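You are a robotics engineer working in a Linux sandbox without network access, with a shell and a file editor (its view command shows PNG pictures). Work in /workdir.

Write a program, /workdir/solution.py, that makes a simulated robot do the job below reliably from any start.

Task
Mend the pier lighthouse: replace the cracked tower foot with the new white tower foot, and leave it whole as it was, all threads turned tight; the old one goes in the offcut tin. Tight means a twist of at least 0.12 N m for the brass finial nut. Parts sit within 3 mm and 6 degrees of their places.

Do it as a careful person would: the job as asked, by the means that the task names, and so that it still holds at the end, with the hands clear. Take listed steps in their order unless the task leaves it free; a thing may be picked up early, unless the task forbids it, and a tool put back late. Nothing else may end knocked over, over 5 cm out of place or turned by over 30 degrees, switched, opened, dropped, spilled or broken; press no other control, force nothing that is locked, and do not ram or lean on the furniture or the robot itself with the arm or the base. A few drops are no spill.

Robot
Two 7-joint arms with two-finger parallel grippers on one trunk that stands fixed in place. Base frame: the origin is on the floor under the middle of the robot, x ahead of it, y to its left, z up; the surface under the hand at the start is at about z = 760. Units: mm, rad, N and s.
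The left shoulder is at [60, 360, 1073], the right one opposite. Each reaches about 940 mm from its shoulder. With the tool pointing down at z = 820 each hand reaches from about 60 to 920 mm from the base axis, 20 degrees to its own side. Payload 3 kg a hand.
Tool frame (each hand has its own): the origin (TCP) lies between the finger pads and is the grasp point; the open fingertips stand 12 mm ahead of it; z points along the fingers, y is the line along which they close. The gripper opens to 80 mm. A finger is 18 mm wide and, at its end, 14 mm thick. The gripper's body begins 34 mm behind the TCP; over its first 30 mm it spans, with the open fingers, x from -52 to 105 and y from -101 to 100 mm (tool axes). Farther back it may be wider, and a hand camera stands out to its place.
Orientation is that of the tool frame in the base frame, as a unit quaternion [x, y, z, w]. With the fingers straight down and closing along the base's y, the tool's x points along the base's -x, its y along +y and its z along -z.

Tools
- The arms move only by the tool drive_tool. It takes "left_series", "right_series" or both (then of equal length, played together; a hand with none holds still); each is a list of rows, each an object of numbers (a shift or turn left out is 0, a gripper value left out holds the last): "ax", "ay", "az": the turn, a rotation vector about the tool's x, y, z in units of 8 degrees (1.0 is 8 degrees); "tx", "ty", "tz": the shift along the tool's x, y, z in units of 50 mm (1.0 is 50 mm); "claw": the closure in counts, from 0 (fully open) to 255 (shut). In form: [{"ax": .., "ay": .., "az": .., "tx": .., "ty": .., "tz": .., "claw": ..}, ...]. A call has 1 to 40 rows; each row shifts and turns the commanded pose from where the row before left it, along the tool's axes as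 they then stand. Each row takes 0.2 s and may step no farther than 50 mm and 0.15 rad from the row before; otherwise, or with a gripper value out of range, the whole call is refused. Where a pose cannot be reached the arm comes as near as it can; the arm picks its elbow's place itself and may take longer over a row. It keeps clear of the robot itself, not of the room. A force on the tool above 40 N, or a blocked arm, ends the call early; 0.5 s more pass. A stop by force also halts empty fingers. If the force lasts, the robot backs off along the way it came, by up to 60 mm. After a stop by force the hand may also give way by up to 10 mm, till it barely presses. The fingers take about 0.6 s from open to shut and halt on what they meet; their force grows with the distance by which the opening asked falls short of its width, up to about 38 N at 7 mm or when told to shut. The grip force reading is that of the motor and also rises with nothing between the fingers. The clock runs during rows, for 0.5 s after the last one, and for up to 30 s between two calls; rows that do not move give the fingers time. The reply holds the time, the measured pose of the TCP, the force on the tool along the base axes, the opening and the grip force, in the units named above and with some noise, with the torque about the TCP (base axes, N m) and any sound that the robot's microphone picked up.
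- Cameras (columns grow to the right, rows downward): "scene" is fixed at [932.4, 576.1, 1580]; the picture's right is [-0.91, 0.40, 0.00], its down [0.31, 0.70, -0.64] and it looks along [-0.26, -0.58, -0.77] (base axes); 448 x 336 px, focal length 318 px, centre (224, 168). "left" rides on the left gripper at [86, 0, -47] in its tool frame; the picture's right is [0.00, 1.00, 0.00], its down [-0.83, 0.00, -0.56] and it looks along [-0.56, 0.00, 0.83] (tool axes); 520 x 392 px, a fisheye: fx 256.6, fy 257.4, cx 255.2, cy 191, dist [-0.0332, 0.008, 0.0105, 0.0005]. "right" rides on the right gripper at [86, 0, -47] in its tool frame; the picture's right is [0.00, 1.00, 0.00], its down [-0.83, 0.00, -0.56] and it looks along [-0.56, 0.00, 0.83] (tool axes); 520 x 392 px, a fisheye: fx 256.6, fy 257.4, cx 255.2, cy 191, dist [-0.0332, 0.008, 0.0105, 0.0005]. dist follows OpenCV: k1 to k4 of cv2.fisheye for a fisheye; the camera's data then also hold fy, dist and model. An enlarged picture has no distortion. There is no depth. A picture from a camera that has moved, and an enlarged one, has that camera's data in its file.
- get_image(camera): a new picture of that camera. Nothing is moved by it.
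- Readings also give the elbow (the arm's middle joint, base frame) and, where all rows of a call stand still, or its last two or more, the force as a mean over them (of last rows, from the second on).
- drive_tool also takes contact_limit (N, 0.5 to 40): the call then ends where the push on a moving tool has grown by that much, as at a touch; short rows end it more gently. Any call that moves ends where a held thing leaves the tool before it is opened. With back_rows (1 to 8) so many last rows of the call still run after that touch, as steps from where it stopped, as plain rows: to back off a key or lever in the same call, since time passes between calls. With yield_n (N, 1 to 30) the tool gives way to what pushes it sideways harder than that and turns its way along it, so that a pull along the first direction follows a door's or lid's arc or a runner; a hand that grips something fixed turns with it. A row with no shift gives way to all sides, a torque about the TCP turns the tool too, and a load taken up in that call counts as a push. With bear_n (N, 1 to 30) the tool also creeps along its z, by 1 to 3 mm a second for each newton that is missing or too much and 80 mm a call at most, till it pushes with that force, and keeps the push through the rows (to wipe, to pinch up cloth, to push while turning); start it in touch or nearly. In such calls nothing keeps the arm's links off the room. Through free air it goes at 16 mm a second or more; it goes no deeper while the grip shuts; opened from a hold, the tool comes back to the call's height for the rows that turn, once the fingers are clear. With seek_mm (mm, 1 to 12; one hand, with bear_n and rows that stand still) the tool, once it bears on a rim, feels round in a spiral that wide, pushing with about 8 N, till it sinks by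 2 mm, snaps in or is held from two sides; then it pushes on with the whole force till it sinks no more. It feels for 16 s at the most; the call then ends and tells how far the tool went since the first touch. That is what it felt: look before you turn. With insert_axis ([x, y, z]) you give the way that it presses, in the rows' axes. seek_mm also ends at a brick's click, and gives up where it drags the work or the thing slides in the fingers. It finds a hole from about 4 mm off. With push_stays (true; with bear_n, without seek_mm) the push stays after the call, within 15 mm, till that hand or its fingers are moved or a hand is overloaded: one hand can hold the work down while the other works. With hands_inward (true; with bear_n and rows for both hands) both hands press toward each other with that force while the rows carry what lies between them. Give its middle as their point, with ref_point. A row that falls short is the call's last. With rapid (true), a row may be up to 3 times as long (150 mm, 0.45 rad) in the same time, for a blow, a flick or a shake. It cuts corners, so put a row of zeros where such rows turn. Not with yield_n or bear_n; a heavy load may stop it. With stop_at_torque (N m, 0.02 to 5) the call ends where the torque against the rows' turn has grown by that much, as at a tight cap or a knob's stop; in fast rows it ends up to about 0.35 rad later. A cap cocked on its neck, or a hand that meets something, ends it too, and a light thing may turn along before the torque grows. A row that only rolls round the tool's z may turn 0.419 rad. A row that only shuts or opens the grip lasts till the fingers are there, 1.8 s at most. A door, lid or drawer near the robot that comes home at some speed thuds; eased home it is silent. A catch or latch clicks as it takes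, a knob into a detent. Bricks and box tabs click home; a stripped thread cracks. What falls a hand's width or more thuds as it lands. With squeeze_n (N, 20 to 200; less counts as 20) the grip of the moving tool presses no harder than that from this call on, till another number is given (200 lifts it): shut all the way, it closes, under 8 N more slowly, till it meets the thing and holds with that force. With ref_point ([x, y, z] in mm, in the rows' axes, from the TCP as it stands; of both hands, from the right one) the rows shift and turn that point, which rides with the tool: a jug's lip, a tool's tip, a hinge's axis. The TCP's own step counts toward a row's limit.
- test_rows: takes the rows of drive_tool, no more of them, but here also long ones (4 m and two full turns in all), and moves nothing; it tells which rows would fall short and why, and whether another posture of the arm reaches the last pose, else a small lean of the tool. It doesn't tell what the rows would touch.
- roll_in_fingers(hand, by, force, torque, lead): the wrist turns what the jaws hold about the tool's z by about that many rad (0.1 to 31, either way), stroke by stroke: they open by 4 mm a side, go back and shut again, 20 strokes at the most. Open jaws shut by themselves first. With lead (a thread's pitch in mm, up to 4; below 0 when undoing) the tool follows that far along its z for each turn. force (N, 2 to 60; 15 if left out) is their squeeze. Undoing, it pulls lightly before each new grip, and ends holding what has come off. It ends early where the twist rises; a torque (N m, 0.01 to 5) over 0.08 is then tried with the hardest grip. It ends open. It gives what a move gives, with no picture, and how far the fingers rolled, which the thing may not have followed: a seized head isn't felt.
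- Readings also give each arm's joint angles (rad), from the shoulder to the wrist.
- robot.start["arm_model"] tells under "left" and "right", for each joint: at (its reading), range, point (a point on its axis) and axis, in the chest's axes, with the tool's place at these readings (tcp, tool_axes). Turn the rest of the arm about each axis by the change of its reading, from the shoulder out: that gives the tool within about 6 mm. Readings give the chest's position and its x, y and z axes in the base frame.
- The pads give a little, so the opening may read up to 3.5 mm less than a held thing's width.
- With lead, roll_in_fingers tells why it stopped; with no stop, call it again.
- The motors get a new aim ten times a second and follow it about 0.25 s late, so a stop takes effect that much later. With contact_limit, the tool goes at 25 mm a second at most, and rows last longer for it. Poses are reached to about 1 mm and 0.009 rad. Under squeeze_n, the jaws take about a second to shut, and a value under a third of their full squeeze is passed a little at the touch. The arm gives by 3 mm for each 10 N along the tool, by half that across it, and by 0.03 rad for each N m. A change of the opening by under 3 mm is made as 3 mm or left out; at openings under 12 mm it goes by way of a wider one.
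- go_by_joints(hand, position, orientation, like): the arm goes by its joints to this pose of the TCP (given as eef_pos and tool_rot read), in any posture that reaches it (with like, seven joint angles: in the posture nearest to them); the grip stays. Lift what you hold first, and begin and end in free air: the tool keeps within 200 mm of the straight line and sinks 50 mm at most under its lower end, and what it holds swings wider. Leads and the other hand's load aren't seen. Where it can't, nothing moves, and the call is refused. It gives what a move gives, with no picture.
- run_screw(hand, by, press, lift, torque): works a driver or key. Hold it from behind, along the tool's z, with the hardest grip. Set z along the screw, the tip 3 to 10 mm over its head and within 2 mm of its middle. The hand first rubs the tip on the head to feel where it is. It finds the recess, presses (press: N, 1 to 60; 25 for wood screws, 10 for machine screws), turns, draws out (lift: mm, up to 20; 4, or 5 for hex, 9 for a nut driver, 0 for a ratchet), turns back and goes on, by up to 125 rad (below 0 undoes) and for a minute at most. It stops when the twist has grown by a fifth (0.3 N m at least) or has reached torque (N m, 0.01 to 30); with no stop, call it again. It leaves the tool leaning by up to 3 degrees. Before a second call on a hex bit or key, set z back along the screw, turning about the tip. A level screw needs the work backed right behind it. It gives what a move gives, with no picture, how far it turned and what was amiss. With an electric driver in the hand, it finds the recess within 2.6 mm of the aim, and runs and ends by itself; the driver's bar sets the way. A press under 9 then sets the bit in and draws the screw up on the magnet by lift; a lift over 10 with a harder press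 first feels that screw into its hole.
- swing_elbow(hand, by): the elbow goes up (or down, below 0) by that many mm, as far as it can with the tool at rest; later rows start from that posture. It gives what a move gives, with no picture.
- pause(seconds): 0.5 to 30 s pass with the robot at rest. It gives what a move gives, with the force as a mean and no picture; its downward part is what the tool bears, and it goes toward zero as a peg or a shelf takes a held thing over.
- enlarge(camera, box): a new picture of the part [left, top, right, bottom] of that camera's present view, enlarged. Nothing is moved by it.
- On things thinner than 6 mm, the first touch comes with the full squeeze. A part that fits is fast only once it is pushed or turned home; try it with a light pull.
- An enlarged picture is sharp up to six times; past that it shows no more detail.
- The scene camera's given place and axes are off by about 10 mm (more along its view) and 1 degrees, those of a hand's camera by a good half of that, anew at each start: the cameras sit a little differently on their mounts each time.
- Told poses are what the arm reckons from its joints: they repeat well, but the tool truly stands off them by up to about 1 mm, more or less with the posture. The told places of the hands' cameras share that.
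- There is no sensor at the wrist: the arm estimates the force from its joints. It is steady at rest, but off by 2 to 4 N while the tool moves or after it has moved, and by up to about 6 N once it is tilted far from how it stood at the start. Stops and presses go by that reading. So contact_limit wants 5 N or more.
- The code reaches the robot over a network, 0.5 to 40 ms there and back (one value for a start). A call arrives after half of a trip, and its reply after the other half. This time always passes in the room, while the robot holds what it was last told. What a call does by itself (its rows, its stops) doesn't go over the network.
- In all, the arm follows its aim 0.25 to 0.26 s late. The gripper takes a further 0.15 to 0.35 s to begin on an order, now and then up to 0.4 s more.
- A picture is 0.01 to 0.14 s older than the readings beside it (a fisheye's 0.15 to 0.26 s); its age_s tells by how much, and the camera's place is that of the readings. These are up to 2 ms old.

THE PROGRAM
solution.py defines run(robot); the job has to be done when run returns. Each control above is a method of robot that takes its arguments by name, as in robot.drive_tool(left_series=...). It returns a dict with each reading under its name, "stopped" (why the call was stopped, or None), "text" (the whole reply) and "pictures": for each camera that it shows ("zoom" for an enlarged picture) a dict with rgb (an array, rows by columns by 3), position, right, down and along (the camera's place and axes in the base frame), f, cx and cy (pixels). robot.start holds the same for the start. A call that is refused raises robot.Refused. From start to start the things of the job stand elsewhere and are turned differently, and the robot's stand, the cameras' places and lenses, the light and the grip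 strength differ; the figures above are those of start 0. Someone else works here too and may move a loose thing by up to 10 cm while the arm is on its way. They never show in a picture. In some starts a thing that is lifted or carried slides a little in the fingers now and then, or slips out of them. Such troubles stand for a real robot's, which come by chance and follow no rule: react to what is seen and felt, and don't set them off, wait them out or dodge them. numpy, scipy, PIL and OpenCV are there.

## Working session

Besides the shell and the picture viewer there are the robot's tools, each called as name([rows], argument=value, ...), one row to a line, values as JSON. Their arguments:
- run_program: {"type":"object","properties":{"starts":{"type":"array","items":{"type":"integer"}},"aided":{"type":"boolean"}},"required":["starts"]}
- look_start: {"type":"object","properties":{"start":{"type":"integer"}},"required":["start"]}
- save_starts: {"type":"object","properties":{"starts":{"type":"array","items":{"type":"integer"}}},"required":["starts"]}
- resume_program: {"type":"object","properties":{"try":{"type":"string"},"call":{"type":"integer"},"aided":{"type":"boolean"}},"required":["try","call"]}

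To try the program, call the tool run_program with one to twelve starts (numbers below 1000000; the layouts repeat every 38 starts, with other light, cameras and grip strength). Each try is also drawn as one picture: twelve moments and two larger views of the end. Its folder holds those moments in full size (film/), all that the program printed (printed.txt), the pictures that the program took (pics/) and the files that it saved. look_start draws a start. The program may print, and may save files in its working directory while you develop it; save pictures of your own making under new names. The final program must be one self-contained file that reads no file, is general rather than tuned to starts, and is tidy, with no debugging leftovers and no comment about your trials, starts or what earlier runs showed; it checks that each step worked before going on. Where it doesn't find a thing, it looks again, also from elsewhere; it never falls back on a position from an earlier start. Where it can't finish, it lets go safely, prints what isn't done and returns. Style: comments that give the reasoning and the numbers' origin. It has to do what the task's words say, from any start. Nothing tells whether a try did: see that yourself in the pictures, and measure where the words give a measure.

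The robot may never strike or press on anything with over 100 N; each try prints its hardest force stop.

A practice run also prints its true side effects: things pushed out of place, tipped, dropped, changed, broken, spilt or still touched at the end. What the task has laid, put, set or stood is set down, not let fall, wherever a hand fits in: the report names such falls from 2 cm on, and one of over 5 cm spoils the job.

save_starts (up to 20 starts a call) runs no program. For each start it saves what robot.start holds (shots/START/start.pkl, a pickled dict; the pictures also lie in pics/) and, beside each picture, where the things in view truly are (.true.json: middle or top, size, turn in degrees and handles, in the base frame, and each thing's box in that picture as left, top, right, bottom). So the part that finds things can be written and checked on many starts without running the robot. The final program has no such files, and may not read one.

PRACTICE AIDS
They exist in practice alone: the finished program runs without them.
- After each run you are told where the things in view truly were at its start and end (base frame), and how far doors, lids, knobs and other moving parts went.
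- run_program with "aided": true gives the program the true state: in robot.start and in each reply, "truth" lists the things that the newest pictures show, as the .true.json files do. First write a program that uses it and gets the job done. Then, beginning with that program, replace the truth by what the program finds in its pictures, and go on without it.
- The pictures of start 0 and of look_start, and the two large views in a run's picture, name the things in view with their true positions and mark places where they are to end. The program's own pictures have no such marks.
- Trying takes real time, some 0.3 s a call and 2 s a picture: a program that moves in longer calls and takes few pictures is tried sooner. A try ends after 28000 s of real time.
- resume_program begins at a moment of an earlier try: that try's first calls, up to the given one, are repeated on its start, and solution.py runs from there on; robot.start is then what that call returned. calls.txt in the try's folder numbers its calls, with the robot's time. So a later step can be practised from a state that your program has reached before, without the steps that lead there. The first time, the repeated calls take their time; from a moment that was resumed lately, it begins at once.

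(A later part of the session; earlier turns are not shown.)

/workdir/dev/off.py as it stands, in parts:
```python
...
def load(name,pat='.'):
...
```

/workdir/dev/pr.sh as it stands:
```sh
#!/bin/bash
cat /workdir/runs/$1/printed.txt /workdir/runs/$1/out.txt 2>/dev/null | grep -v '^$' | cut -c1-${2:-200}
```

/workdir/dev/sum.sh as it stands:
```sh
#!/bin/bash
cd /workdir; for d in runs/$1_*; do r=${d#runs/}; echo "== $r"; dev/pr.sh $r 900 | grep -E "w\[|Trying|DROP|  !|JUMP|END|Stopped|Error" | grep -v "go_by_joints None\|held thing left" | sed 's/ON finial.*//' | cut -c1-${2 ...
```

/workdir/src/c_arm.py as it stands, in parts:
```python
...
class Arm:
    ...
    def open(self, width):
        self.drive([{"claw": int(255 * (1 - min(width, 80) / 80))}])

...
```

run_program(starts=[213,215,219,304,321,341,310,311,312,313], aided=true)

```text
start 213: the program ran to its end; ended at 834 s after 557 calls; force stops 0; side effects: none; picture: runs/026_start213/film.png
truly, at the start (base frame, mm): model pier middle [474.0, -55.0, 832.0], turned -49.0 degrees; white tower foot middle [523.0, 52.0, 778.0], turned -78.0 degrees; red tower top middle [474.0, -55.0, 833.0], turned -49.0 degrees; black gallery middle [474.0, -55.0, 856.0], turned -49.0 degrees; yellow lantern middle [474.0, -55.0, 869.0], turned -49.0 degrees; green roof middle [474.0, -55.0, 888.0], turned -49.0 degrees; brass finial nut middle [474.0, -55.0, 906.0], turned -49.0 degrees; cracked tower foot middle [474.0, -55.0, 800.0], turned -49.0 degrees; offcut tin top [600.0, -560.0, 761.0], turned -90.0 degrees; frigate hull middle [530.0, 190.0, 769.0], turned -93.0 degrees; destroyer hull middle [600.0, 200.0, 769.0], turned -78.0 degrees; cork sanding block middle [540.0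, -400.0, 772.0], turned -82.0 degrees; tug hull middle [685.0, 200.0, 770.0], turned -85.0 degrees; tiny jet middle [540.0, -228.0, 764.0], turned -90.0 degrees; spare runner middle [540.0, -230.0, 762.0], turned -90.0 degrees; offcut tin middle [600.0, -560.0, 774.0], turned -96.0 degrees
truly, at the end (base frame, mm): model pier middle [475.0, -56.0, 832.0], turned -49.0 degrees; white tower foot middle [475.0, -56.0, 800.0], turned -108.0 degrees; red tower top middle [474.0, -56.0, 833.0], turned -50.0 degrees; black gallery middle [474.0, -56.0, 856.0], turned -50.0 degrees; yellow lantern middle [474.0, -56.0, 869.0], turned -50.0 degrees; green roof middle [474.0, -56.0, 888.0], turned -50.0 degrees; brass finial nut middle [475.0, -56.0, 906.0], turned 7.0 degrees; cracked tower foot middle [600.0, -559.0, 782.0], turned -38.0 degrees; offcut tin top [600.0, -560.0, 761.0], turned -90.0 degrees; cork sanding block middle [540.0, -400.0, 772.0], turned -82.0 degrees; blue detail brush middle [555.0, 419.0, 763.0], turned -93.0 degrees; dusting brush middle [515.0, -570.0, 776.0], turned -87.0 degrees; red paint brush middle [595.0, 429.0, 763.0], turned -86.0 degrees; offcut tin middle [600.0, -560.0, 774.0], turned -96.0 degrees; tiny jet middle [540.0, -228.0, 764.0], turned -90.0 degrees; spare runner middle [540.0, -230.0, 762.0], turned -90.0 degrees
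truly, parts that move: kitchen scale tare button slides from 0 (shut) to 2 (open) mm: -0 at the start, -0 to -0 on the way, -0 at the end; middle table drawer slides from 0 (shut) to 310 (open) mm: 0 at the start, 0 to 0 on the way, 0 at the end; dial turns from 0 (shut) to 355 (open) degrees: 0 at the start, 0 to 0 on the way, 0 at the end

start 215: the program ran to its end; ended at 844 s after 564 calls; force stops 0; side effects: none; picture: runs/026_start215/film.png
truly, at the start (base frame, mm): model pier middle [432.0, -187.0, 832.0], turned -128.0 degrees; white tower foot middle [581.0, -99.0, 778.0], turned -116.0 degrees; red tower top middle [432.0, -187.0, 833.0], turned -128.0 degrees; black gallery middle [432.0, -187.0, 856.0], turned -128.0 degrees; yellow lantern middle [432.0, -187.0, 869.0], turned -128.0 degrees; green roof middle [432.0, -187.0, 888.0], turned -128.0 degrees; brass finial nut middle [432.0, -187.0, 906.0], turned -128.0 degrees; cracked tower foot middle [432.0, -187.0, 800.0], turned -128.0 degrees; offcut tin top [650.0, -610.0, 761.0], turned -90.0 degrees; tiny jet middle [590.0, -278.0, 764.0], turned -90.0 degrees; spare runner middle [590.0, -280.0, 762.0], turned -90.0 degrees; cork sanding block middle [590.0, -450.0, 772.0], turned -82.0 degrees; dusting brush middle [565.0, -620.0, 776.0], turned -87.0 degrees; frigate hull middle [580.0, 140.0, 769.0], turned -93.0 degrees; destroyer hull middle [650.0, 150.0, 769.0], turned -78.0 degrees; offcut tin middle [650.0, -610.0, 774.0], turned -96.0 degrees
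truly, at the end (base frame, mm): model pier middle [433.0, -187.0, 832.0], turned -128.0 degrees; white tower foot middle [433.0, -187.0, 800.0], turned -127.0 degrees; red tower top middle [432.0, -187.0, 833.0], turned -127.0 degrees; black gallery middle [433.0, -188.0, 856.0], turned -136.0 degrees; yellow lantern middle [433.0, -187.0, 869.0], turned -128.0 degrees; green roof middle [433.0, -187.0, 888.0], turned -128.0 degrees; brass finial nut middle [433.0, -187.0, 906.0], turned -120.0 degrees; cracked tower foot middle [649.0, -609.0, 782.0], turned -24.0 degrees; offcut tin top [650.0, -610.0, 761.0], turned -90.0 degrees; cork sanding block middle [590.0, -450.0, 772.0], turned -82.0 degrees; blue detail brush middle [605.0, 369.0, 763.0], turned -93.0 degrees; tiny jet middle [590.0, -278.0, 764.0], turned -90.0 degrees; spare runner middle [590.0, -280.0, 762.0], turned -90.0 degrees; red paint brush middle [645.0, 379.0, 763.0], turned -86.0 degrees; dusting brush middle [565.0, -620.0, 776.0], turned -87.0 degrees
truly, parts that move: middle table drawer slides from 0 (shut) to 310 (open) mm: 0 at the start, 0 to 0 on the way, 0 at the end; right table drawer slides from 0 (shut) to 310 (open) mm: 0 at the start, 0 to 0 on the way, 0 at the end; dial turns from 0 (shut) to 355 (open) degrees: 0 at the start, 0 to 0 on the way, 0 at the end

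start 219: the program ran to its end; ended at 859 s after 585 calls; force stops 0; side effects: none; picture: runs/026_start219/film.png
truly, at the start (base frame, mm): model pier middle [497.0, -17.0, 832.0], turned -121.0 degrees; white tower foot middle [593.0, -17.0, 778.0], turned -118.0 degrees; red tower top middle [497.0, -17.0, 833.0], turned -121.0 degrees; black gallery middle [497.0, -17.0, 856.0], turned -121.0 degrees; yellow lantern middle [497.0, -17.0, 869.0], turned -121.0 degrees; green roof middle [497.0, -17.0, 888.0], turned -121.0 degrees; brass finial nut middle [497.0, -17.0, 906.0], turned -121.0 degrees; cracked tower foot middle [497.0, -17.0, 800.0], turned -121.0 degrees; offcut tin top [700.0, -560.0, 761.0], turned -90.0 degrees; cork sanding block middle [640.0, -400.0, 772.0], turned -82.0 degrees; tiny jet middle [640.0, -228.0, 764.0], turned -90.0 degrees; spare runner middle [640.0, -230.0, 762.0], turned -90.0 degrees; frigate hull middle [630.0, 190.0, 769.0], turned -93.0 degrees
truly, at the end (base frame, mm): model pier middle [497.0, -18.0, 832.0], turned -121.0 degrees; white tower foot middle [498.0, -18.0, 800.0], turned -121.0 degrees; red tower top middle [497.0, -18.0, 833.0], turned -107.0 degrees; black gallery middle [498.0, -18.0, 856.0], turned -121.0 degrees; yellow lantern middle [498.0, -18.0, 869.0], turned -121.0 degrees; green roof middle [497.0, -18.0, 888.0], turned -121.0 degrees; brass finial nut middle [497.0, -18.0, 906.0], turned -129.0 degrees; cracked tower foot middle [698.0, -560.0, 782.0], turned 58.0 degrees; offcut tin top [700.0, -560.0, 761.0], turned -90.0 degrees; cork sanding block middle [640.0, -400.0, 772.0], turned -82.0 degrees; blue detail brush middle [655.0, 419.0, 763.0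], turned -93.0 degrees; dusting brush middle [615.0, -570.0, 776.0], turned -87.0 degrees; red paint brush middle [695.0, 429.0, 763.0], turned -86.0 degrees
truly, parts that move: middle table drawer slides from 0 (shut) to 310 (open) mm: 0 at the start, 0 to 0 on the way, 0 at the end; right table drawer slides from 0 (shut) to 310 (open) mm: 0 at the start, 0 to 0 on the way, 0 at the end; left table drawer slides from 0 (shut) to 310 (open) mm: 0 at the start, 0 to 0 on the way, 0 at the end; dial turns from 0 (shut) to 355 (open) degrees: 0 at the start, 0 to 0 on the way, 0 at the end

start 304: the program ran to its end; ended at 944 s after 626 calls; force stops 0; side effects: none; picture: runs/026_start304/film.png
truly, at the start (base frame, mm): model pier middle [761.0, -169.0, 832.0], turned 135.0 degrees; white tower foot middle [915.0, -247.0, 778.0], turned 110.0 degrees; red tower top middle [761.0, -169.0, 833.0], turned 135.0 degrees; black gallery middle [761.0, -169.0, 856.0], turned 135.0 degrees; yellow lantern middle [761.0, -169.0, 869.0], turned 135.0 degrees; green roof middle [761.0, -169.0, 888.0], turned 135.0 degrees; brass finial nut middle [761.0, -169.0, 906.0], turned 135.0 degrees; cracked tower foot middle [761.0, -169.0, 800.0], turned 135.0 degrees; offcut tin top [850.0, 310.0, 761.0], turned 90.0 degrees; model submarine middle [481.0, -15.0, 859.0], turned 93.0 degrees; tiny mid-size delta jet middle [555.0, -309.0, 786.0], turned 90.0 degrees; tiny swept-wing attack jet middle [556.0, -278.0, 786.0], turned 89.0 degrees; tiny wide-winged bomber middle [553.0, -220.0, 788.0], turned 90.0 degrees; aircraft sprue middle [576.0, -256.0, 778.0], turned 90.0 degrees; model aircraft carrier middle [465.0, -204.0, 856.0],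 turned 90.0 degrees; tiny wide delta jet middle [601.0, -310.0, 768.0], turned 90.0 degrees
truly, at the end (base frame, mm): model pier middle [761.0, -169.0, 832.0], turned 135.0 degrees; white tower foot middle [761.0, -170.0, 800.0], turned 135.0 degrees; red tower top middle [761.0, -170.0, 833.0], turned 135.0 degrees; black gallery middle [761.0, -170.0, 856.0], turned 139.0 degrees; yellow lantern middle [761.0, -170.0, 869.0], turned 139.0 degrees; green roof middle [761.0, -170.0, 888.0], turned 139.0 degrees; brass finial nut middle [761.0, -169.0, 906.0], turned -156.0 degrees; cracked tower foot middle [849.0, 308.0, 782.0], turned 40.0 degrees; offcut tin top [850.0, 310.0, 761.0], turned 90.0 degrees; dial middle [580.0, 410.0, 808.0], turned to 0.0 degrees (shut 0.0, open 355.0); kitchen timer middle [580.0, 410.0, 777.0], turned 90.0 degrees; tiny mid-size delta jet middle [555.0, -309.0, 786.0], turned 90.0 degrees; model aircraft carrier middle [465.0, -204.0, 856.0], turned 90.0 degrees; wooden display base middle [450.0, -219.0, 775.0], turned 90.0 degrees; masking tape middle [600.0, 550.0, 772.0], turned 90.0 degrees; aircraft sprue middle [576.0, -256.0, 778.0], turned 90.0 degrees
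truly, parts that move: dial turns from 0 (shut) to 355 (open) degrees: 0 at the start, 0 to 0 on the way, 0 at the end; booklet cover turns from 0 (shut) to 180 (open) degrees: -0 at the start, -0 to -0 on the way, -0 at the end

start 321: the program ran to its end; ended at 999 s after 680 calls; force stops 0; side effects: none; picture: runs/026_start321/film.png
truly, at the start (base frame, mm): model pier middle [787.0, -186.0, 832.0], turned 145.0 degrees; white tower foot middle [924.0, -277.0, 778.0], turned 105.0 degrees; red tower top middle [787.0, -186.0, 833.0], turned 145.0 degrees; black gallery middle [787.0, -186.0, 856.0], turned 145.0 degrees; yellow lantern middle [787.0, -186.0, 869.0], turned 145.0 degrees; green roof middle [787.0, -186.0, 888.0], turned 145.0 degrees; brass finial nut middle [787.0, -186.0, 906.0], turned 145.0 degrees; cracked tower foot middle [787.0, -186.0, 800.0], turned 145.0 degrees; offcut tin top [850.0, 310.0, 761.0], turned 90.0 degrees; tiny mid-size delta jet middle [555.0, -309.0, 786.0], turned 90.0 degrees; tiny swept-wing attack jet middle [555.0, -278.0, 786.0], turned 89.0 degrees; model aircraft carrier middle [464.0, -204.0, 856.0], turned 90.0 degrees; aircraft sprue middle [576.0, -256.0, 778.0], turned 90.0 degrees; tiny wide-winged bomber middle [552.0, -220.0, 788.0], turned 90.0 degrees; tiny wide delta jet middle [600.0, -310.0, 768.0], turned 90.0 degrees; long dark runner middle [569.0, -284.0, 765.0], turned 90.0 degrees
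truly, at the end (base frame, mm): model pier middle [787.0, -187.0, 832.0], turned 145.0 degrees; white tower foot middle [787.0, -187.0, 800.0], turned 84.0 degrees; red tower top middle [787.0, -187.0, 833.0], turned 130.0 degrees; black gallery middle [787.0, -187.0, 856.0], turned 145.0 degrees; yellow lantern middle [786.0, -187.0, 869.0], turned 141.0 degrees; green roof middle [787.0, -187.0, 888.0], turned 146.0 degrees; brass finial nut middle [787.0, -187.0, 906.0], turned -142.0 degrees; cracked tower foot middle [850.0, 309.0, 782.0], turned -86.0 degrees; offcut tin top [850.0, 310.0, 761.0], turned 90.0 degrees; dial middle [580.0, 410.0, 808.0], turned to 0.0 degrees (shut 0.0, open 355.0); kitchen timer middle [580.0, 410.0, 777.0], turned 90.0 degrees; tiny mid-size delta jet middle [555.0, -309.0, 786.0], turned 90.0 degrees; model aircraft carrier middle [463.0, -205.0, 856.0], turned 91.0 degrees; wooden display base middle [449.0, -219.0, 775.0], turned 90.0 degrees; masking tape middle [600.0, 550.0, 772.0], turned 90.0 degrees; aircraft sprue middle [576.0, -256.0, 778.0], turned 90.0 degrees
truly, parts that move: dial turns from 0 (shut) to 355 (open) degrees: 0 at the start, 0 to 0 on the way, 0 at the end; kitchen scale tare button slides from 0 (shut) to 2 (open) mm: -0 at the start, -0 to -0 on the way, -0 at the end; booklet cover turns from 0 (shut) to 180 (open) degrees: -0 at the start, -0 to -0 on the way, -0 at the end

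start 341: the program ran to its end; ended at 1044 s after 695 calls; force stops 0; side effects: none; picture: runs/026_start341/film.png
truly, at the start (base frame, mm): model pier middle [801.0, -138.0, 832.0], turned 152.0 degrees; white tower foot middle [946.0, -214.0, 778.0], turned 113.0 degrees; red tower top middle [801.0, -138.0, 833.0], turned 152.0 degrees; black gallery middle [801.0, -138.0, 856.0], turned 152.0 degrees; yellow lantern middle [801.0, -138.0, 869.0], turned 152.0 degrees; green roof middle [801.0, -138.0, 888.0], turned 152.0 degrees; brass finial nut middle [801.0, -138.0, 906.0], turned 152.0 degrees; cracked tower foot middle [801.0, -138.0, 800.0], turned 152.0 degrees; offcut tin top [850.0, 310.0, 761.0], turned 90.0 degrees; tiny swept-wing attack jet middle [555.0, -278.0, 786.0], turned 89.0 degrees; model submarine middle [481.0, -15.0, 859.0], turned 93.0 degrees; tiny mid-size delta jet middle [555.0, -309.0, 786.0], turned 90.0 degrees; tiny wide-winged bomber middle [552.0, -220.0, 788.0], turned 90.0 degrees; aircraft sprue middle [576.0, -256.0, 778.0], turned 90.0 degrees; model aircraft carrier middle [464.0, -204.0, 856.0], turned 90.0 degrees; ship nameplate middle [534.0, -207.0, 786.0], turned 90.0 degrees
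truly, at the end (base frame, mm): model pier middle [801.0, -138.0, 832.0], turned 152.0 degrees; white tower foot middle [801.0, -138.0, 800.0], turned 93.0 degrees; red tower top middle [801.0, -138.0, 833.0], turned 150.0 degrees; black gallery middle [801.0, -138.0, 856.0], turned 152.0 degrees; yellow lantern middle [801.0, -138.0, 869.0], turned 62.0 degrees; green roof middle [801.0, -138.0, 888.0], turned 152.0 degrees; brass finial nut middle [801.0, -138.0, 906.0], turned -115.0 degrees; cracked tower foot middle [851.0, 307.0, 782.0], turned 115.0 degrees; offcut tin top [850.0, 310.0, 761.0], turned 90.0 degrees; dial middle [580.0, 410.0, 808.0], turned to 0.0 degrees (shut 0.0, open 355.0); kitchen timer middle [580.0, 410.0, 777.0], turned 90.0 degrees; tiny mid-size delta jet middle [555.0, -309.0, 786.0], turned 90.0 degrees; model aircraft carrier middle [464.0, -204.0, 856.0], turned 91.0 degrees; wooden display base middle [449.0, -219.0, 775.0], turned 90.0 degrees; masking tape middle [600.0, 550.0, 772.0], turned 90.0 degrees; aircraft sprue middle [576.0, -256.0, 778.0], turned 90.0 degrees
truly, parts that move: dial turns from 0 (shut) to 355 (open) degrees: 0 at the start, 0 to 0 on the way, 0 at the end; kitchen scale tare button slides from 0 (shut) to 2 (open) mm: -0 at the start, -0 to -0 on the way, -0 at the end; booklet cover turns from 0 (shut) to 180 (open) degrees: -0 at the start, -0 to -0 on the way, -0 at the end

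start 310: the program ran to its end; ended at 830 s after 591 calls; force stops 0; side effects: none; picture: runs/026_start310/film.png
truly, at the start (base frame, mm): model pier middle [698.0, -73.0, 832.0], turned -101.0 degrees; white tower foot middle [653.0, 57.0, 778.0], turned -85.0 degrees; red tower top middle [698.0, -73.0, 833.0], turned -101.0 degrees; black gallery middle [698.0, -73.0, 856.0], turned -101.0 degrees; yellow lantern middle [698.0, -73.0, 869.0], turned -101.0 degrees; green roof middle [698.0, -73.0, 888.0], turned -101.0 degrees; brass finial nut middle [698.0, -73.0, 906.0], turned -101.0 degrees; cracked tower foot middle [698.0, -73.0, 800.0], turned -101.0 degrees; offcut tin top [700.0, -560.0, 761.0], turned -90.0 degrees; cork sanding block middle [640.0, -400.0, 772.0], turned -82.0 degrees; tiny jet middle [640.0, -228.0, 764.0], turned -90.0 degrees; spare runner middle [640.0, -230.0, 762.0], turned -90.0 degrees; frigate hull middle [630.0, 190.0, 769.0], turned -93.0 degrees; destroyer hull middle [700.0, 200.0, 769.0], turned -78.0 degrees; dusting brush middle [615.0, -570.0, 776.0], turned -87.0 degrees; tug hull middle [785.0, 200.0, 770.0], turned -85.0 degrees
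truly, at the end (base frame, mm): model pier middle [698.0, -73.0, 832.0], turned -101.0 degrees; white tower foot middle [698.0, -73.0, 800.0], turned -102.0 degrees; red tower top middle [698.0, -73.0, 833.0], turned -102.0 degrees; black gallery middle [697.0, -73.0, 856.0], turned -102.0 degrees; yellow lantern middle [697.0, -73.0, 869.0], turned -100.0 degrees; green roof middle [697.0, -73.0, 888.0], turned -100.0 degrees; brass finial nut middle [698.0, -73.0, 906.0], turned -13.0 degrees; cracked tower foot middle [701.0, -559.0, 782.0], turned 164.0 degrees; offcut tin top [700.0, -560.0, 761.0], turned -90.0 degrees; cork sanding block middle [640.0, -400.0, 772.0], turned -82.0 degrees; blue detail brush middle [655.0, 419.0, 763.0], turned -93.0 degrees; dusting brush middle [615.0, -570.0, 776.0], turned -87.0 degrees; red paint brush middle [695.0, 429.0, 763.0], turned -86.0 degrees
truly, parts that move: middle table drawer slides from 0 (shut) to 310 (open) mm: 0 at the start, 0 to 0 on the way, 0 at the end; booklet cover turns from 0 (shut) to 180 (open) degrees: -0 at the start, -0 to -0 on the way, -0 at the end; kitchen scale tare button slides from 0 (shut) to 2 (open) mm: -0 at the start, -0 to -0 on the way, -0 at the end; dial turns from 0 (shut) to 355 (open) degrees: 0 at the start, 0 to 0 on the way, 0 at the end

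start 311: the program ran to its end; ended at 846 s after 578 calls; force stops 0; side effects: none; picture: runs/026_start311/film.png
truly, at the start (base frame, mm): model pier middle [440.0, -113.0, 832.0], turned -79.0 degrees; white tower foot middle [498.0, 31.0, 778.0], turned -86.0 degrees; red tower top middle [440.0, -113.0, 833.0], turned -79.0 degrees; black gallery middle [440.0, -113.0, 856.0], turned -79.0 degrees; yellow lantern middle [440.0, -113.0, 869.0], turned -79.0 degrees; green roof middle [440.0, -113.0, 888.0], turned -79.0 degrees; brass finial nut middle [440.0, -113.0, 906.0], turned -79.0 degrees; cracked tower foot middle [440.0, -113.0, 800.0], turned -79.0 degrees; offcut tin top [600.0, -560.0, 761.0], turned -90.0 degrees; cork sanding block middle [540.0, -400.0, 772.0], turned -82.0 degrees; tiny jet middle [540.0, -228.0, 764.0], turned -90.0 degrees; spare runner middle [540.0, -230.0, 762.0], turned -90.0 degrees; frigate hull middle [530.0, 190.0, 769.0], turned -93.0 degrees; dusting brush middle [515.0, -570.0, 776.0], turned -87.0 degrees
truly, at the end (base frame, mm): model pier middle [440.0, -114.0, 832.0], turned -79.0 degrees; white tower foot middle [440.0, -114.0, 800.0], turned -80.0 degrees; red tower top middle [440.0, -114.0, 833.0], turned -80.0 degrees; black gallery middle [440.0, -114.0, 856.0], turned -80.0 degrees; yellow lantern middle [440.0, -114.0, 869.0], turned -80.0 degrees; green roof middle [439.0, -114.0, 888.0], turned -88.0 degrees; brass finial nut middle [440.0, -114.0, 906.0], turned 58.0 degrees; cracked tower foot middle [602.0, -559.0, 782.0], turned -175.0 degrees; offcut tin top [600.0, -560.0, 761.0], turned -90.0 degrees; cork sanding block middle [540.0, -400.0, 772.0],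 turned -82.0 degrees; blue detail brush middle [555.0, 419.0, 763.0], turned -93.0 degrees; dusting brush middle [515.0, -570.0, 776.0], turned -87.0 degrees; red paint brush middle [595.0, 429.0, 763.0], turned -86.0 degrees; offcut tin middle [600.0, -560.0, 774.0], turned -96.0 degrees; tiny jet middle [540.0, -228.0, 764.0], turned -90.0 degrees; spare runner middle [540.0, -230.0, 762.0], turned -90.0 degrees
truly, parts that move: kitchen scale tare button slides from 0 (shut) to 2 (open) mm: -0 at the start, -0 to -0 on the way, -0 at the end; middle table drawer slides from 0 (shut) to 310 (open) mm: 0 at the start, 0 to 0 on the way, 0 at the end; right table drawer slides from 0 (shut) to 310 (open) mm: 0 at the start, 0 to 0 on the way, 0 at the end; dial turns from 0 (shut) to 355 (open) degrees: 0 at the start, 0 to 0 on the way, 0 at the end; booklet cover turns from 0 (shut) to 180 (open) degrees: -0 at the start, -0 to -0 on the way, -0 at the end

start 312: the program ran to its end; ended at 886 s after 594 calls; force stops 0; side effects: none; picture: runs/026_start312/film.png
truly, at the start (base frame, mm): model pier middle [569.0, -85.0, 832.0], turned -128.0 degrees; white tower foot middle [653.0, -5.0, 778.0], turned -109.0 degrees; red tower top middle [569.0, -85.0, 833.0], turned -128.0 degrees; black gallery middle [569.0, -85.0, 856.0], turned -128.0 degrees; yellow lantern middle [569.0, -85.0, 869.0], turned -128.0 degrees; green roof middle [569.0, -85.0, 888.0], turned -128.0 degrees; brass finial nut middle [569.0, -85.0, 906.0], turned -128.0 degrees; cracked tower foot middle [569.0, -85.0, 800.0], turned -128.0 degrees; offcut tin top [700.0, -560.0, 761.0], turned -90.0 degrees; frigate hull middle [630.0, 190.0, 769.0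], turned -93.0 degrees; cork sanding block middle [640.0, -400.0, 772.0], turned -82.0 degrees; tiny jet middle [640.0, -228.0, 764.0], turned -90.0 degrees; spare runner middle [640.0, -230.0, 762.0], turned -90.0 degrees; middle table drawer middle [517.0, -30.0, 654.0], slid to 0.0 (shut 0.0, open 310.0)
truly, at the end (base frame, mm): model pier middle [569.0, -85.0, 832.0], turned -127.0 degrees; white tower foot middle [570.0, -85.0, 800.0], turned -128.0 degrees; red tower top middle [570.0, -85.0, 833.0], turned -130.0 degrees; black gallery middle [570.0, -85.0, 856.0], turned -128.0 degrees; yellow lantern middle [569.0, -85.0, 869.0], turned -125.0 degrees; green roof middle [569.0, -85.0, 888.0], turned -103.0 degrees; brass finial nut middle [569.0, -85.0, 906.0], turned -136.0 degrees; cracked tower foot middle [698.0, -559.0, 782.0], turned 34.0 degrees; offcut tin top [700.0, -560.0, 761.0], turned -90.0 degrees; cork sanding block middle [640.0, -400.0, 772.0], turned -82.0 degrees; blue detail brush middle [655.0, 419.0, 763.0], turned -93.0 degrees; dusting brush middle [615.0, -570.0, 776.0], turned -87.0 degrees; red paint brush middle [695.0, 429.0, 763.0], turned -86.0 degrees
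truly, parts that move: middle table drawer slides from 0 (shut) to 310 (open) mm: 0 at the start, 0 to 0 on the way, 0 at the end; right table drawer slides from 0 (shut) to 310 (open) mm: 0 at the start, 0 to 0 on the way, 0 at the end; booklet cover turns from 0 (shut) to 180 (open) degrees: -0 at the start, -0 to -0 on the way, -0 at the end; dial turns from 0 (shut) to 355 (open) degrees: 0 at the start, 0 to 0 on the way, 0 at the end

start 313: the program ran to its end; ended at 860 s after 561 calls; force stops 0; side effects: none; picture: runs/026_start313/film.png
truly, at the start (base frame, mm): model pier middle [613.0, -117.0, 832.0], turned -13.0 degrees; white tower foot middle [497.0, -12.0, 778.0], turned -66.0 degrees; red tower top middle [613.0, -117.0, 833.0], turned -13.0 degrees; black gallery middle [613.0, -117.0, 856.0], turned -13.0 degrees; yellow lantern middle [613.0, -117.0, 869.0], turned -13.0 degrees; green roof middle [613.0, -117.0, 888.0], turned -13.0 degrees; brass finial nut middle [613.0, -117.0, 906.0], turned -13.0 degrees; cracked tower foot middle [613.0, -117.0, 800.0], turned -13.0 degrees; offcut tin top [600.0, -560.0, 761.0], turned -90.0 degrees; cork sanding block middle [540.0, -400.0, 772.0], turned -82.0 degrees; destroyer hull middle [600.0, 200.0, 769.0], turned -78.0 degrees; frigate hull middle [530.0, 190.0, 769.0], turned -93.0 degrees; tug hull middle [685.0, 200.0, 770.0], turned -85.0 degrees; tiny jet middle [540.0, -228.0, 764.0], turned -90.0 degrees; spare runner middle [540.0, -230.0, 762.0], turned -90.0 degrees; dusting brush middle [515.0, -570.0, 776.0], turned -87.0 degrees
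truly, at the end (base frame, mm): model pier middle [613.0, -118.0, 832.0], turned -13.0 degrees; white tower foot middle [614.0, -118.0, 800.0], turned -13.0 degrees; red tower top middle [614.0, -118.0, 833.0], turned -13.0 degrees; black gallery middle [614.0, -118.0, 856.0], turned -13.0 degrees; yellow lantern middle [614.0, -118.0, 869.0], turned -13.0 degrees; green roof middle [614.0, -118.0, 888.0], turned -13.0 degrees; brass finial nut middle [613.0, -118.0, 906.0], turned 60.0 degrees; cracked tower foot middle [599.0, -560.0, 782.0], turned -3.0 degrees; offcut tin top [600.0, -560.0, 761.0], turned -90.0 degrees; cork sanding block middle [540.0, -400.0, 772.0], turned -82.0 degrees; blue detail brush middle [555.0, 419.0, 763.0], turned -93.0 degrees; dusting brush middle [515.0, -570.0, 776.0], turned -87.0 degrees; red paint brush middle [595.0, 429.0, 763.0], turned -86.0 degrees; offcut tin middle [600.0, -560.0, 774.0], turned -96.0 degrees; tiny jet middle [540.0, -228.0, 764.0], turned -90.0 degrees; spare runner middle [540.0, -230.0, 762.0], turned -90.0 degrees
truly, parts that move: kitchen scale tare button slides from 0 (shut) to 2 (open) mm: -0 at the start, -0 to -0 on the way, -0 at the end; booklet cover turns from 0 (shut) to 180 (open) degrees: -0 at the start, -0 to -0 on the way, -0 at the end; dial turns from 0 (shut) to 355 (open) degrees: 0 at the start, 0 to 0 on the way, 0 at the end
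```

```bash
cd /workdir && dev/sum.sh 026 260
```

```text
== 026_start213
w[-157/-50] w[169/-49] w[135/-49] w[102/-50] w[88/-51 T] w[66/-49 T] w[56/-55 T] 532 805.1 
557 834.0 END 56/-49 pier [ 1. -1.] 0.0 mod [1, -1, -1]
== 026_start215
w[136/-125] w[101/-125] w[67/-125] w[34/-125] w[20/-125 T] w[10/-130 T] w[8/-128 T] 539 816.6 
564 844.3 END 8/-128 pier [1. 0.] 0.0 mod [1, -8, 0]
== 026_start219
w[130/-117] w[96/-117] w[63/-118] w[29/-119] w[18/-119 T] w[4/-121 T] w[-7/-128 T] 560 829.9 
585 858.5 END -8/-121 pier [ 0. -1.] 0.0 mod [0, 0, 0]
== 026_start304
w[-177/136] w[149/136] w[115/135] w[97/135 T] w[75/138 T] w[69/139 T] 601 914.4 
626 943.5 END 69/135 pier [0. 0.] 0.0 mod [0, 4, 4]
== 026_start310
  ! refused go_by_joints it found no way there; nothing moved [514.2283846409257, -106.88712969250165, 1020.0]
  ! refused go_by_joints it found no way there; nothing moved [680.2630229547208, -101.97641264085624, 1020.0]
  ! refused go_by_joints it found no way there; nothing moved [514.2283846409257, -106.88712969250165, 1020.0]
  ! refused go_by_joints it found no way there; nothing moved [505.02151075443516, -91.0441914652572, 1020.0]
  ! refused go_by_joints it found no way there; nothing moved [680.228779802342, -44.81874624861699, 1020.0]
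  ! refused go_by_joints it found no way there; nothing moved [505.02151075443516, -91.0441914652572, 1020.0]
w[-155/-100] w[170/-100] w[135/-100] w[111/-109] w[103/-108 T] w[89/-107 T] w[89/-109 T] 560 801.7 
585 829.8 END 88/-101 pier [0. 0.] 0.0 mod [-1, -1, 1]
== 026_start311
  ** JUMP 371 put_on/take/pick/grasp:roof green roof [439.0, -300.0, 767.0] [ 483. -345.  767.] 0
  ** JUMP 372 put_on/take/pick/grasp:roof green roof [483.0, -345.0, 767.0] [ 489. -351.  767.] 0
Trying again: the fingers missed the roof.
w[-97/-79] w[-130/-80] w[-164/-80] w[163/-81] w[158/-81 T] w[151/-81 T] w[137/-81 T] 553 817.4 
578 845.7 END 137/-79 pier [ 0. -1.] 0.0 mod [-1, -1, -1]
== 026_start312
  ** JUMP 280 put_on/thread/approach:new foot white tower foot [653.0, -5.0, 778.0] [ 688. -121.  779.] 2
Trying again: the new foot slipped out of the fingers.
w[131/-124] w[96/-124] w[62/-124] w[28/-124] w[20/-124 T] w[7/-124 T] w[-9/-142 T] 569 856.7 
594 885.6 END -9/-127 pier [0. 0.] 1.0 mod [-1, -1, 2]
== 026_start313
w[-155/-13] w[171/-13] w[137/-14] w[103/-14] w[95/-14 T] w[85/-12 T] w[73/-24 T] 536 831.1 
561 860.3 END 73/-13 pier [ 0. -1.] 0.0 mod [0, 0, 0]
== 026_start321
Trying again: something is in the way of the fingers at the cracked foot.
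w[-157/143] w[168/143] w[134/143] w[100/143] w[95/143 T] w[79/144 T] w[74/126] 655 969.4 
680 998.7 END 73/145 pier [ 0. -1.] 0.0 mod [-1, 0, -4]
== 026_start341
  ** JUMP 304 discard/take/pick/grasp/approach:cracked foot cracked tower foot [680.0, -100.0, 778.0] [ 638. -142.  778.] 0
Trying again: the cracked foot wasn't where it had been.
Trying again: something is in the way of the fingers at the cracked foot.
w[-149/151] w[176/151] w[142/151] w[116/151] w[111/151 T] w[99/153 T] w[93/154 T] 670 1015.0 
695 1043.5 END 93/152 pier [0. 0.] 0.0 mod [1, 0, 0]
```

```bash
cd /workdir && cat dev/pr.sh; dev/pr.sh 026_start321 220 | sed -n 1,60p; ls runs/026_start321 | head -20
```

```text
#!/bin/bash
cat /workdir/runs/$1/printed.txt /workdir/runs/$1/out.txt 2>/dev/null | grep -v '^$' | cut -c1-${2:-200}
 10  21.2   fit find_oblong [ 794. -192.  762.  -36.    0.] 0.57
 28  41.9 calibrated right [ 3.38 -4.26 -0.3   0.81  0.7  -1.02] [ 787.05 -186.36  760.    -35.4     0.  ]
 39  60.6   fit find_oblong [845. 307. 764. -97.   0.] 0.72
 58  79.0 calibrated left [ 3.74  2.48  7.54  0.06  0.11 -2.69] [850.61 310.16 760.   -95.04   0.  ]
 69  95.9   fit find_part [ 925. -278.  761.    6.   -0.] 0.71
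 69  95.9 found new foot [ 925. -278.  761.    6.   -0.] [ 924. -277.  760.  105.    0.]
 69  95.9 survey [   0.05   -0.36    0.   -180.4     0.  ] [   0.61    0.16    0.   -179.04    0.  ]
 73 101.1 at take_off/take/lift_off/approach:finial nut [ 787. -186.  910.] 0 j4 1.26
153 216.4   fit unscrew [ 787. -188.  760.  -36.    0.] 0.57
159 228.5 at take_off/park/approach:finial nut [ 720. -300.  774.] -167 j4 1.70
175 251.6 at take_off/take/lift_off/approach:roof [ 787. -188.  896.] -75 j4 1.15
186 269.5 at take_off/park/approach:roof [ 680. -360.  776.] -75 j4 1.66
198 285.1 at take_off/take/lift_off/approach:lantern [ 787. -189.  880.] -75 j4 1.14
209 303.6 at take_off/park/approach:lantern [ 640. -460.  783.] -75 j4 1.70
221 320.0 at take_off/take/lift_off/approach:gallery [ 787. -189.  864.] -75 j4 1.14
236 345.3 at take_off/park/approach:gallery [780. -60. 776.] 135 j4 1.19
252 366.4 at take_off/take/lift_off/approach:red tower top [ 787. -189.  842.] -75 j4 1.14
267 391.3 at take_off/park/approach:red tower top [ 680. -520.  784.] 45 j4 1.31
283 411.4 at discard/take/take/lift_off/approach:cracked foot [ 787. -188.  812.] -90 j4 1.41
294 433.3 at discard/take/park/approach:cracked foot [ 660. -100.  790.] -75 j4 1.77
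308 458.9 at discard/take/pick/grasp/approach:cracked foot [661. -97. 790.] 120 j4 1.66
Trying again: something is in the way of the fingers at the cracked foot.
326 479.8   fit find_oblong [ 787. -189.  760.  -36.    0.] 0.38
334 487.8   fit find_part [661. -97. 760.   8.  -0.] 0.61
334 487.8 found cracked foot [661. -97. 760.   8.  -0.] [661. -97. 760. 159.   0.]
340 502.5 at discard/take/pick/grasp/approach:cracked foot [661. -97. 790.] 60 j4 1.20
354 521.0 at discard/approach:cracked foot [851. 310. 790.] 175 j4 1.75
356 521.8   fit discard [849. 309. 760. -95.   0.] 0.71
372 553.2 at put_on/take/pick/grasp/approach:new foot [ 925. -278.  790.] -135 j4 0.93
382 564.7 at put_on/thread/approach:new foot [ 787. -189.  812.] -156 j4 1.89
384 565.4 held new foot [-0.2   0.14 -0.43] tilt -0.2 (0) score 0.76
394 582.2 ON new foot [  0.   0.   0. -61.   0.] mod -1 pier [ 788. -187.  760.  -36.    0.]
404 598.4 at put_on/take/pick/grasp/approach:red tower top [ 682. -519.  784.] 59 j4 1.52
418 614.4 at put_on/thread/approach:red tower top [ 788. -187.  842.] -75 j4 1.04
420 615.1 held red tower top [-0.62  0.03 -0.68] tilt 0.7 (0) score 0.94
430 628.5 ON red tower top [  0.   0.   0. -15.   0.] mod -0 pier [ 788. -187.  760.  -35.    0.]
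439 643.7 at put_on/take/pick/grasp/approach:gallery [780. -59. 776.] 120 j4 0.95
453 661.2 at put_on/thread/approach:gallery [ 788. -187.  864.] -90 j4 1.36
455 661.9 held gallery [ 0.11  0.09 -1.04] tilt 0.6 (0) score 0.73
465 675.6 ON gallery [0. 0. 0. 0. 0.] mod 0 pier [ 787. -187.  760.  -35.    0.]
470 686.2 at put_on/take/pick/grasp/approach:lantern [ 640. -459.  783.] -75 j4 1.69
480 698.8 at put_on/thread/approach:lantern [ 787. -187.  880.] -75 j4 1.03
482 699.5 held lantern [ 0.03  0.08 -1.11] tilt -0.4 (0) score 0.79
492 711.4 ON lantern [ 0.  0.  0. -2.  0.] mod -2 pier [ 788. -187.  760.  -36.    0.]
497 723.6 at put_on/take/pick/grasp/approach:roof [ 680. -360.  776.] -75 j4 1.64
507 735.9 at put_on/thread/approach:roof [ 788. -187.  896.] -75 j4 1.03
509 736.6 held roof [ 0.09  0.1  -0.88] tilt 0.3 (0) score 0.79
519 747.1 ON roof [ 0.  0.  0. -1.  0.] mod -1 pier [ 788. -187.  760.  -35.    0.]
524 758.2 at put_on/take/pick/grasp/approach:finial nut [ 720. -300.  774.] -90 j4 1.75
534 769.8 at put_on/thread/approach:finial nut [ 788. -187.  910.] -60 j4 1.27
536 770.6 held finial nut [ 0.03 -0.04 -0.36] tilt -0.5 (0) score 0.60
548 784.8   fit height_on_rod [ 790. -187.  902.    0.    0.] 0.39
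555 797.6   fit height_on_rod [ 790. -186.  901.    0.    0.] 0.33
576 832.8   fit height_on_rod [ 788. -185.  899.    0.    0.] 0.38
583 845.3   fit height_on_rod [ 788. -185.  899.    0.    0.] 0.39
w[-157/143] w[168/143] w[134/143] w[100/143] w[95/143 T] w[79/144 T] w[74/126] 655 969.4 ON finial nut [   0.    0.    0. -286.    0.] mod 2 pier [ 787. -186.  760.  -54.    0.]
678 995.0   fit find_oblong [ 787. -187.  760.  -36.    0.] 0.57
680 998.7 END 73/145 pier [ 0. -1.] 0.0 mod [-1, 0, -4]
The lighthouse is mended and the cracked foot is in the tin.
680 998.7 cpu 92.965393517
calls.txt
film
film.png
fits.pkl
log.pkl
out.txt
pics
printed.txt
solution.py
```

```bash
cd /workdir && cat dev/spy.py
```

```text
import pickle, time, traceback, sys, functools
np.set_printoptions(precision=2, suppress=True, linewidth=200)
NAMES = {OLD_FOOT: 'cracked tower foot', NEW_FOOT: 'white tower foot', TOWER_TOP: 'red tower top', GALLERY: 'black gallery', LANTERN: 'yellow lantern', ROOF: 'green roof', NUT: 'brass finial nut'}
HOOK = []
class Spy:
    def __init__(s, robot):
        s.r = robot; s.start = robot.start; s.Refused = robot.Refused; s.log = []; s.truth = {}; s.last = robot.start; s.note('start', {}, robot.start)
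    def note(s, name, k, rep):
        if 'left_eef_pos' in rep: s.last = rep
        f = sys._getframe(); tag = []; part = ''
        while f:
            if isinstance(f.f_locals.get('self'), (Job, Eyes)):
                tag.append(f.f_code.co_name); part = getattr(f.f_locals.get('part'), 'name', part)
            f = f.f_back
        s.tag = '/'.join(tag[::-1][1:]) + ':' + part
        for t in rep.get('truth') or []:
            n = t['name'] + ('' if 'centre' in t else '_top'); o = s.truth.get(n)
            if o and n in [*NAMES.values(), 'model pier', 'offcut tin']:
                c = np.array(t['centre'])
                if 'put_back' not in s.tag and norm(c - o['centre']) > 6 and min(norm(c - s.last[h + '_eef_pos']) for h in ('left', 'right')) > 25: print('  ** JUMP', len(s.log), s.tag, n, o['centre'], c, t.get('tilt'))
            s.truth[n] = t
        s.log.append((s.tag, {a: b for a, b in rep.items() if a != 'truth'}, {a: b for a, b in s.last.items() if a not in ('pictures', 'text', 'truth', 'arm_model')}, dict(s.truth), name, {a: (len(b) if 'series' in a else b) for a, b in k.items()}))
        if rep.get('heard') or name == 'go_by_joints' or (rep.get('stopped') and k.get('contact_limit') != 9 and name != 'roll_in_fingers'): print('  !', len(s.log) - 1, s.tag, name, rep.get('heard'), str(rep.get('stopped'))[:100])
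        return rep
    def __getattr__(s, name):
        def f(**k):
            for h in HOOK: h(s, name, k)
            try: return s.note(name, k, getattr(s.r, name)(**k))
            except s.Refused as e: print('  ! refused', name, e, k.get('position')); raise
        return f
def say(*a): print('%3d %5.1f' % (len(SPY.log) - 1, SPY.last['time']), *a)
def tru(n):
    t = SPY.truth.get(NAMES.get(n, n)); return np.array([*t['centre'][:2], t['foot_top_z'][0], t['yaw'], t['tilt']]) if t else np.zeros(5)
def deg(p): return p * [1, 1, 1, 57.3, 57.3]
def after(cls, name, show):
    old = getattr(cls, name)
    def new(*a, **k):
        r = old(*a, **k); show(r, *a, **k); return r
    setattr(cls, name, new)
FITS = []
_fit, _held = fit, held_pose
def fit(*a, **k):
    r = _fit(*a, **k); FITS.append((len(SPY.log) - 1, sys._getframe(1).f_code.co_name, SPY.tag, *r))
    if FITS[-1][1] in ('find_part', 'find_oblong', 'discard', 'unscrew') or (FITS[-1][1] != 'held_pose' and r[1] < 0.4): say('  fit', FITS[-1][1], deg(r[0]).round(), '%.2f' % r[1])
    return r
def held_pose(view, part):
    p, sc = r = _held(view, part); say('held', part.name, (placed(part.grip * UP, p)[0] - view.pos) @ facing(p[3]), 'tilt %.1f (%d) score %.2f' % (p[4] * 57.3, tru(part)[4], sc)); return r
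after(Eyes, 'calibrate_on', lambda r, s, v, *a: say('calibrated', v.arm.name, v.arm.mount, deg(r)))
after(Eyes, 'survey', lambda r, s, *a: say('survey', deg(s.bench.pier) - tru('model pier'), deg(s.bench.tin) - tru('offcut tin')))
after(Eyes, 'find_part', lambda r, s, p, n: say('found', p.name, deg(s.bench.places[p]).round() if p in s.bench.places else 'on rod', tru(p)))
after(Job, 'approach', lambda r, s, arm, p, *a: say('at', SPY.tag, r[0].round(), round(yaw_of(r[1]) * 57.3), 'j4 %.2f' % arm.joints[3]))

after(Job, 'put_on', lambda r, s, p: say('ON', p.name, (tru(p) - tru('model pier') - [0, 0, p.seat, 0, 0]), 'mod %.0f' % wrap((tru(p) - tru('model pier'))[3], np.degrees(p.repeat)), 'pier', deg(s.bench.pier).round()))
_run = run
def run(robot):
    global SPY
    out = sys.stdout; sys.stdout = open('out.txt', 'w', buffering=1); SPY = Spy(robot); t = time.process_time()
    try: _run(SPY)
    except Exception: print(traceback.format_exc()[-1200:])
    finally: say('cpu', time.process_time() - t); pickle.dump(SPY.log, open('log.pkl', 'wb')); pickle.dump(FITS, open('fits.pkl', 'wb')); sys.stdout = out
```

```bash
cd /workdir && cat > /tmp/q.py <<'E'
import pickle,sys,numpy as np
np.set_printoptions(precision=1,suppress=True,linewidth=200)
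for r in ('026_start321','026_start341'):
    L=pickle.load(open(f'runs/{r}/log.pkl','rb'))
    print(r)
    prev=None
    for i,(tag,rep,last,tr,name,k) in enumerate(L):
        t=tr.get('model aircraft carrier')
        if t:
            v=(t['centre'],t['yaw'])
            if v!=prev: print(' carrier',i,tag,v)
            prev=v
    for i,(tag,rep,last,tr,name,k) in enumerate(L):
        if tag.startswith('discard/take/pick') and 'left_eef_pos' in rep:
            print(i,tag,name,k,np.array(rep['left_eef_pos']),rep['left_ft_force'],rep['left_finger_gap'],str(rep['stopped'])[:90])
E
python3 /tmp/q.py | cut -c1-260 | head -90
```

```text
026_start321
 carrier 0 : ([464.0, -204.0, 856.0], 90.0)
 carrier 319 find_tower/find_oblong/likely_places/look_over/use:cracked foot ([463.0, -205.0, 856.0], 91.0)
302 discard/take/pick/grasp:cracked foot drive_tool {'left_series': 1} [ 400.4  433.  1099.9] [-0.1, 0.0, -0.1] 69.9 None
303 discard/take/pick/grasp/approach/use:cracked foot drive_tool {'right_series': 7} [ 400.4  432.9 1099.9] [-1.9, -2.6, -0.6] 69.9 None
305 discard/take/pick/grasp/approach/use:cracked foot drive_tool {'right_series': 11} [ 400.7  432.9 1099.6] [0.1, -1.1, 1.0] 69.9 None
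307 discard/take/pick/grasp/approach:cracked foot drive_tool {'left_series': 16} [661.1 -97.5 969.4] [-1.3, 1.2, -0.4] 69.9 None
308 discard/take/pick/grasp/approach:cracked foot drive_tool {'left_series': 3, 'contact_limit': 18} [661.5 -96.9 835.3] [-3.2, 0.0, -2.6] 69.9 None
309 discard/take/pick/grasp/watch_part:cracked foot drive_tool {'left_series': 1} [661.6 -96.8 835.3] [-3.1, 0.2, -2.6] 69.9 None
311 discard/take/pick/grasp:cracked foot drive_tool {'left_series': 1} [661.7 -96.8 835.3] [-3.0, 0.3, -2.7] 55.0 None
312 discard/take/pick/grasp:cracked foot drive_tool {'left_series': 1} [658.8 -97.1 821. ] [-0.1, -0.8, -0.4] 55.0 None
313 discard/take/pick/grasp:cracked foot drive_tool {'left_series': 7, 'contact_limit': 9} [658.8 -97.3 801.7] [-1.7, 2.1, 0.9] 55.0 stopped in row 6 (left hand): the force on the tool changed by as much as was asked; the c
314 discard/take/pick/grasp:cracked foot drive_tool {'left_series': 1} [658.7 -97.6 804. ] [-1.5, -0.7, -1.0] 55.0 None
315 discard/take/pick/grasp:cracked foot drive_tool {'left_series': 3, 'contact_limit': 9} [659.1 -97.5 800.9] [-1.0, 1.6, -0.2] 55.0 stopped in row 3 (left hand): the force on the tool changed by as much as was asked; the c
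335 discard/take/pick/grasp:cracked foot drive_tool {'left_series': 1} [ 402.   432.2 1101.6] [-1.1, -1.0, 1.6] 69.9 None
337 discard/take/pick/grasp/approach/use:cracked foot drive_tool {'right_series': 9} [ 402.1  432.2 1101.6] [-1.9, -2.0, 1.8] 69.9 None
339 discard/take/pick/grasp/approach:cracked foot drive_tool {'left_series': 14} [663.7 -96.1 971.2] [-1.0, -0.6, 0.4] 69.9 None
340 discard/take/pick/grasp/approach:cracked foot drive_tool {'left_series': 4, 'contact_limit': 18} [662.5 -97.7 836. ] [-0.8, -0.3, 2.4] 69.9 None
341 discard/take/pick/grasp/watch_part:cracked foot drive_tool {'left_series': 1} [662.6 -97.6 835.5] [-0.7, -0.3, 2.4] 69.9 None
343 discard/take/pick/grasp:cracked foot drive_tool {'left_series': 1} [662.6 -97.5 835.6] [-0.8, -0.3, 2.4] 55.0 None
344 discard/take/pick/grasp:cracked foot drive_tool {'left_series': 1} [659.5 -95.5 819.9] [0.7, 1.1, 2.5] 55.0 None
345 discard/take/pick/grasp:cracked foot drive_tool {'left_series': 6, 'contact_limit': 9} [659.9 -94.7 790. ] [-0.9, -0.4, 1.7] 55.0 None
346 discard/take/pick/grasp:cracked foot drive_tool {'left_series': 1} [660.  -94.8 790.1] [-1.2, -0.4, 1.8] 40.2 None
026_start341
 carrier 0 : ([464.0, -204.0, 856.0], 90.0)
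 carrier 342 find_tower/find_oblong/likely_places/look_over/use:cracked foot ([465.0, -204.0, 856.0], 91.0)
 carrier 392 put_on/take/pick/grasp/approach/use:new foot ([464.0, -204.0, 856.0], 91.0)
298 discard/take/pick/grasp:cracked foot drive_tool {'left_series': 1} [ 400.4  432.3 1099. ] [1.4, -0.9, -0.4] 70.0 None
299 discard/take/pick/grasp/approach/use:cracked foot drive_tool {'right_series': 7} [ 400.6  432.3 1099. ] [0.9, -1.2, 0.3] 70.0 None
301 discard/take/pick/grasp/approach/use:cracked foot drive_tool {'right_series': 18} [ 400.7  432.3 1098.9] [-0.6, 0.5, 0.5] 70.0 None
303 discard/take/pick/grasp/approach:cracked foot drive_tool {'left_series': 16} [681.  -99.3 970.2] [-1.5, 0.7, -0.2] 70.0 None
304 discard/take/pick/grasp/approach:cracked foot drive_tool {'left_series': 4, 'contact_limit': 18} [682.4 -99.9 835.4] [-0.7, 1.0, -0.4] 70.0 None
305 discard/take/pick/grasp/watch_part:cracked foot drive_tool {'left_series': 1} [ 682.2 -100.1  835.4] [-0.6, 1.0, -0.4] 70.0 None
326 discard/take/pick/grasp:cracked foot drive_tool {'left_series': 1} [ 401.4  432.2 1100. ] [-0.6, -0.9, 0.9] 70.0 None
328 discard/take/pick/grasp/approach/use:cracked foot drive_tool {'right_series': 9} [ 401.4  432.4 1099.9] [-0.2, -1.2, -1.4] 70.0 None
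330 discard/take/pick/grasp/approach:cracked foot drive_tool {'left_series': 15} [ 637.6 -140.9  969.3] [-1.7, 1.8, -0.2] 70.0 None
331 discard/take/pick/grasp/approach:cracked foot drive_tool {'left_series': 3, 'contact_limit': 18} [ 639.2 -142.2  834.2] [-2.9, 1.0, 0.1] 70.0 None
332 discard/take/pick/grasp/watch_part:cracked foot drive_tool {'left_series': 1} [ 639.1 -142.2  834.4] [-2.8, 0.9, 0.0] 70.0 None
334 discard/take/pick/grasp:cracked foot drive_tool {'left_series': 1} [ 639.1 -142.2  834.4] [-2.9, 0.9, 0.1] 55.0 None
335 discard/take/pick/grasp:cracked foot drive_tool {'left_series': 1} [ 635.6 -140.8  819.7] [-1.2, 1.4, -0.2] 55.0 None
336 discard/take/pick/grasp:cracked foot drive_tool {'left_series': 6, 'contact_limit': 9} [ 635.7 -142.2  813.2] [-2.2, 2.2, -0.5] 55.0 stopped in row 4 (left hand): the force on the tool changed by as much as was asked; the c
337 discard/take/pick/grasp:cracked foot drive_tool {'left_series': 1} [ 635.6 -142.4  815.3] [-1.8, -1.2, 1.9] 55.0 None
338 discard/take/pick/grasp:cracked foot drive_tool {'left_series': 6, 'contact_limit': 9} [ 635.6 -142.2  814.6] [-2.9, 0.5, 1.4] 55.0 stopped in row 3 (left hand): the force on the tool changed by as much as was asked; the c
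358 discard/take/pick/grasp:cracked foot drive_tool {'left_series': 1} [ 402.7  432.  1099.9] [-0.6, -0.9, -0.3] 70.0 None
360 discard/take/pick/grasp/approach/use:cracked foot drive_tool {'right_series': 8} [ 403.   432.3 1099.9] [-0.7, -2.1, 0.6] 70.0 None
362 discard/take/pick/grasp/approach:cracked foot drive_tool {'left_series': 15} [ 639.  -141.4  971.3] [-1.6, 3.1, 0.5] 70.0 None
363 discard/take/pick/grasp/approach:cracked foot drive_tool {'left_series': 4, 'contact_limit': 18} [ 639.9 -142.2  834.2] [-1.6, 1.1, 0.1] 70.0 None
364 discard/take/pick/grasp/watch_part:cracked foot drive_tool {'left_series': 1} [ 640.  -142.   834.3] [-1.6, 1.1, 0.1] 70.0 None
366 discard/take/pick/grasp:cracked foot drive_tool {'left_series': 1} [ 640.  -142.1  834.3] [-1.6, 1.1, 0.1] 55.0 None
367 discard/take/pick/grasp:cracked foot drive_tool {'left_series': 1} [ 635.5 -141.3  820.3] [-1.5, 2.1, -0.2] 55.0 None
368 discard/take/pick/grasp:cracked foot drive_tool {'left_series': 7, 'contact_limit': 9} [ 636.2 -141.1  790. ] [-0.5, 1.6, 0.7] 55.0 None
369 discard/take/pick/grasp:cracked foot drive_tool {'left_series': 1} [ 636.3 -140.9  789.4] [-1.2, 1.8, 0.4] 40.5 None
```

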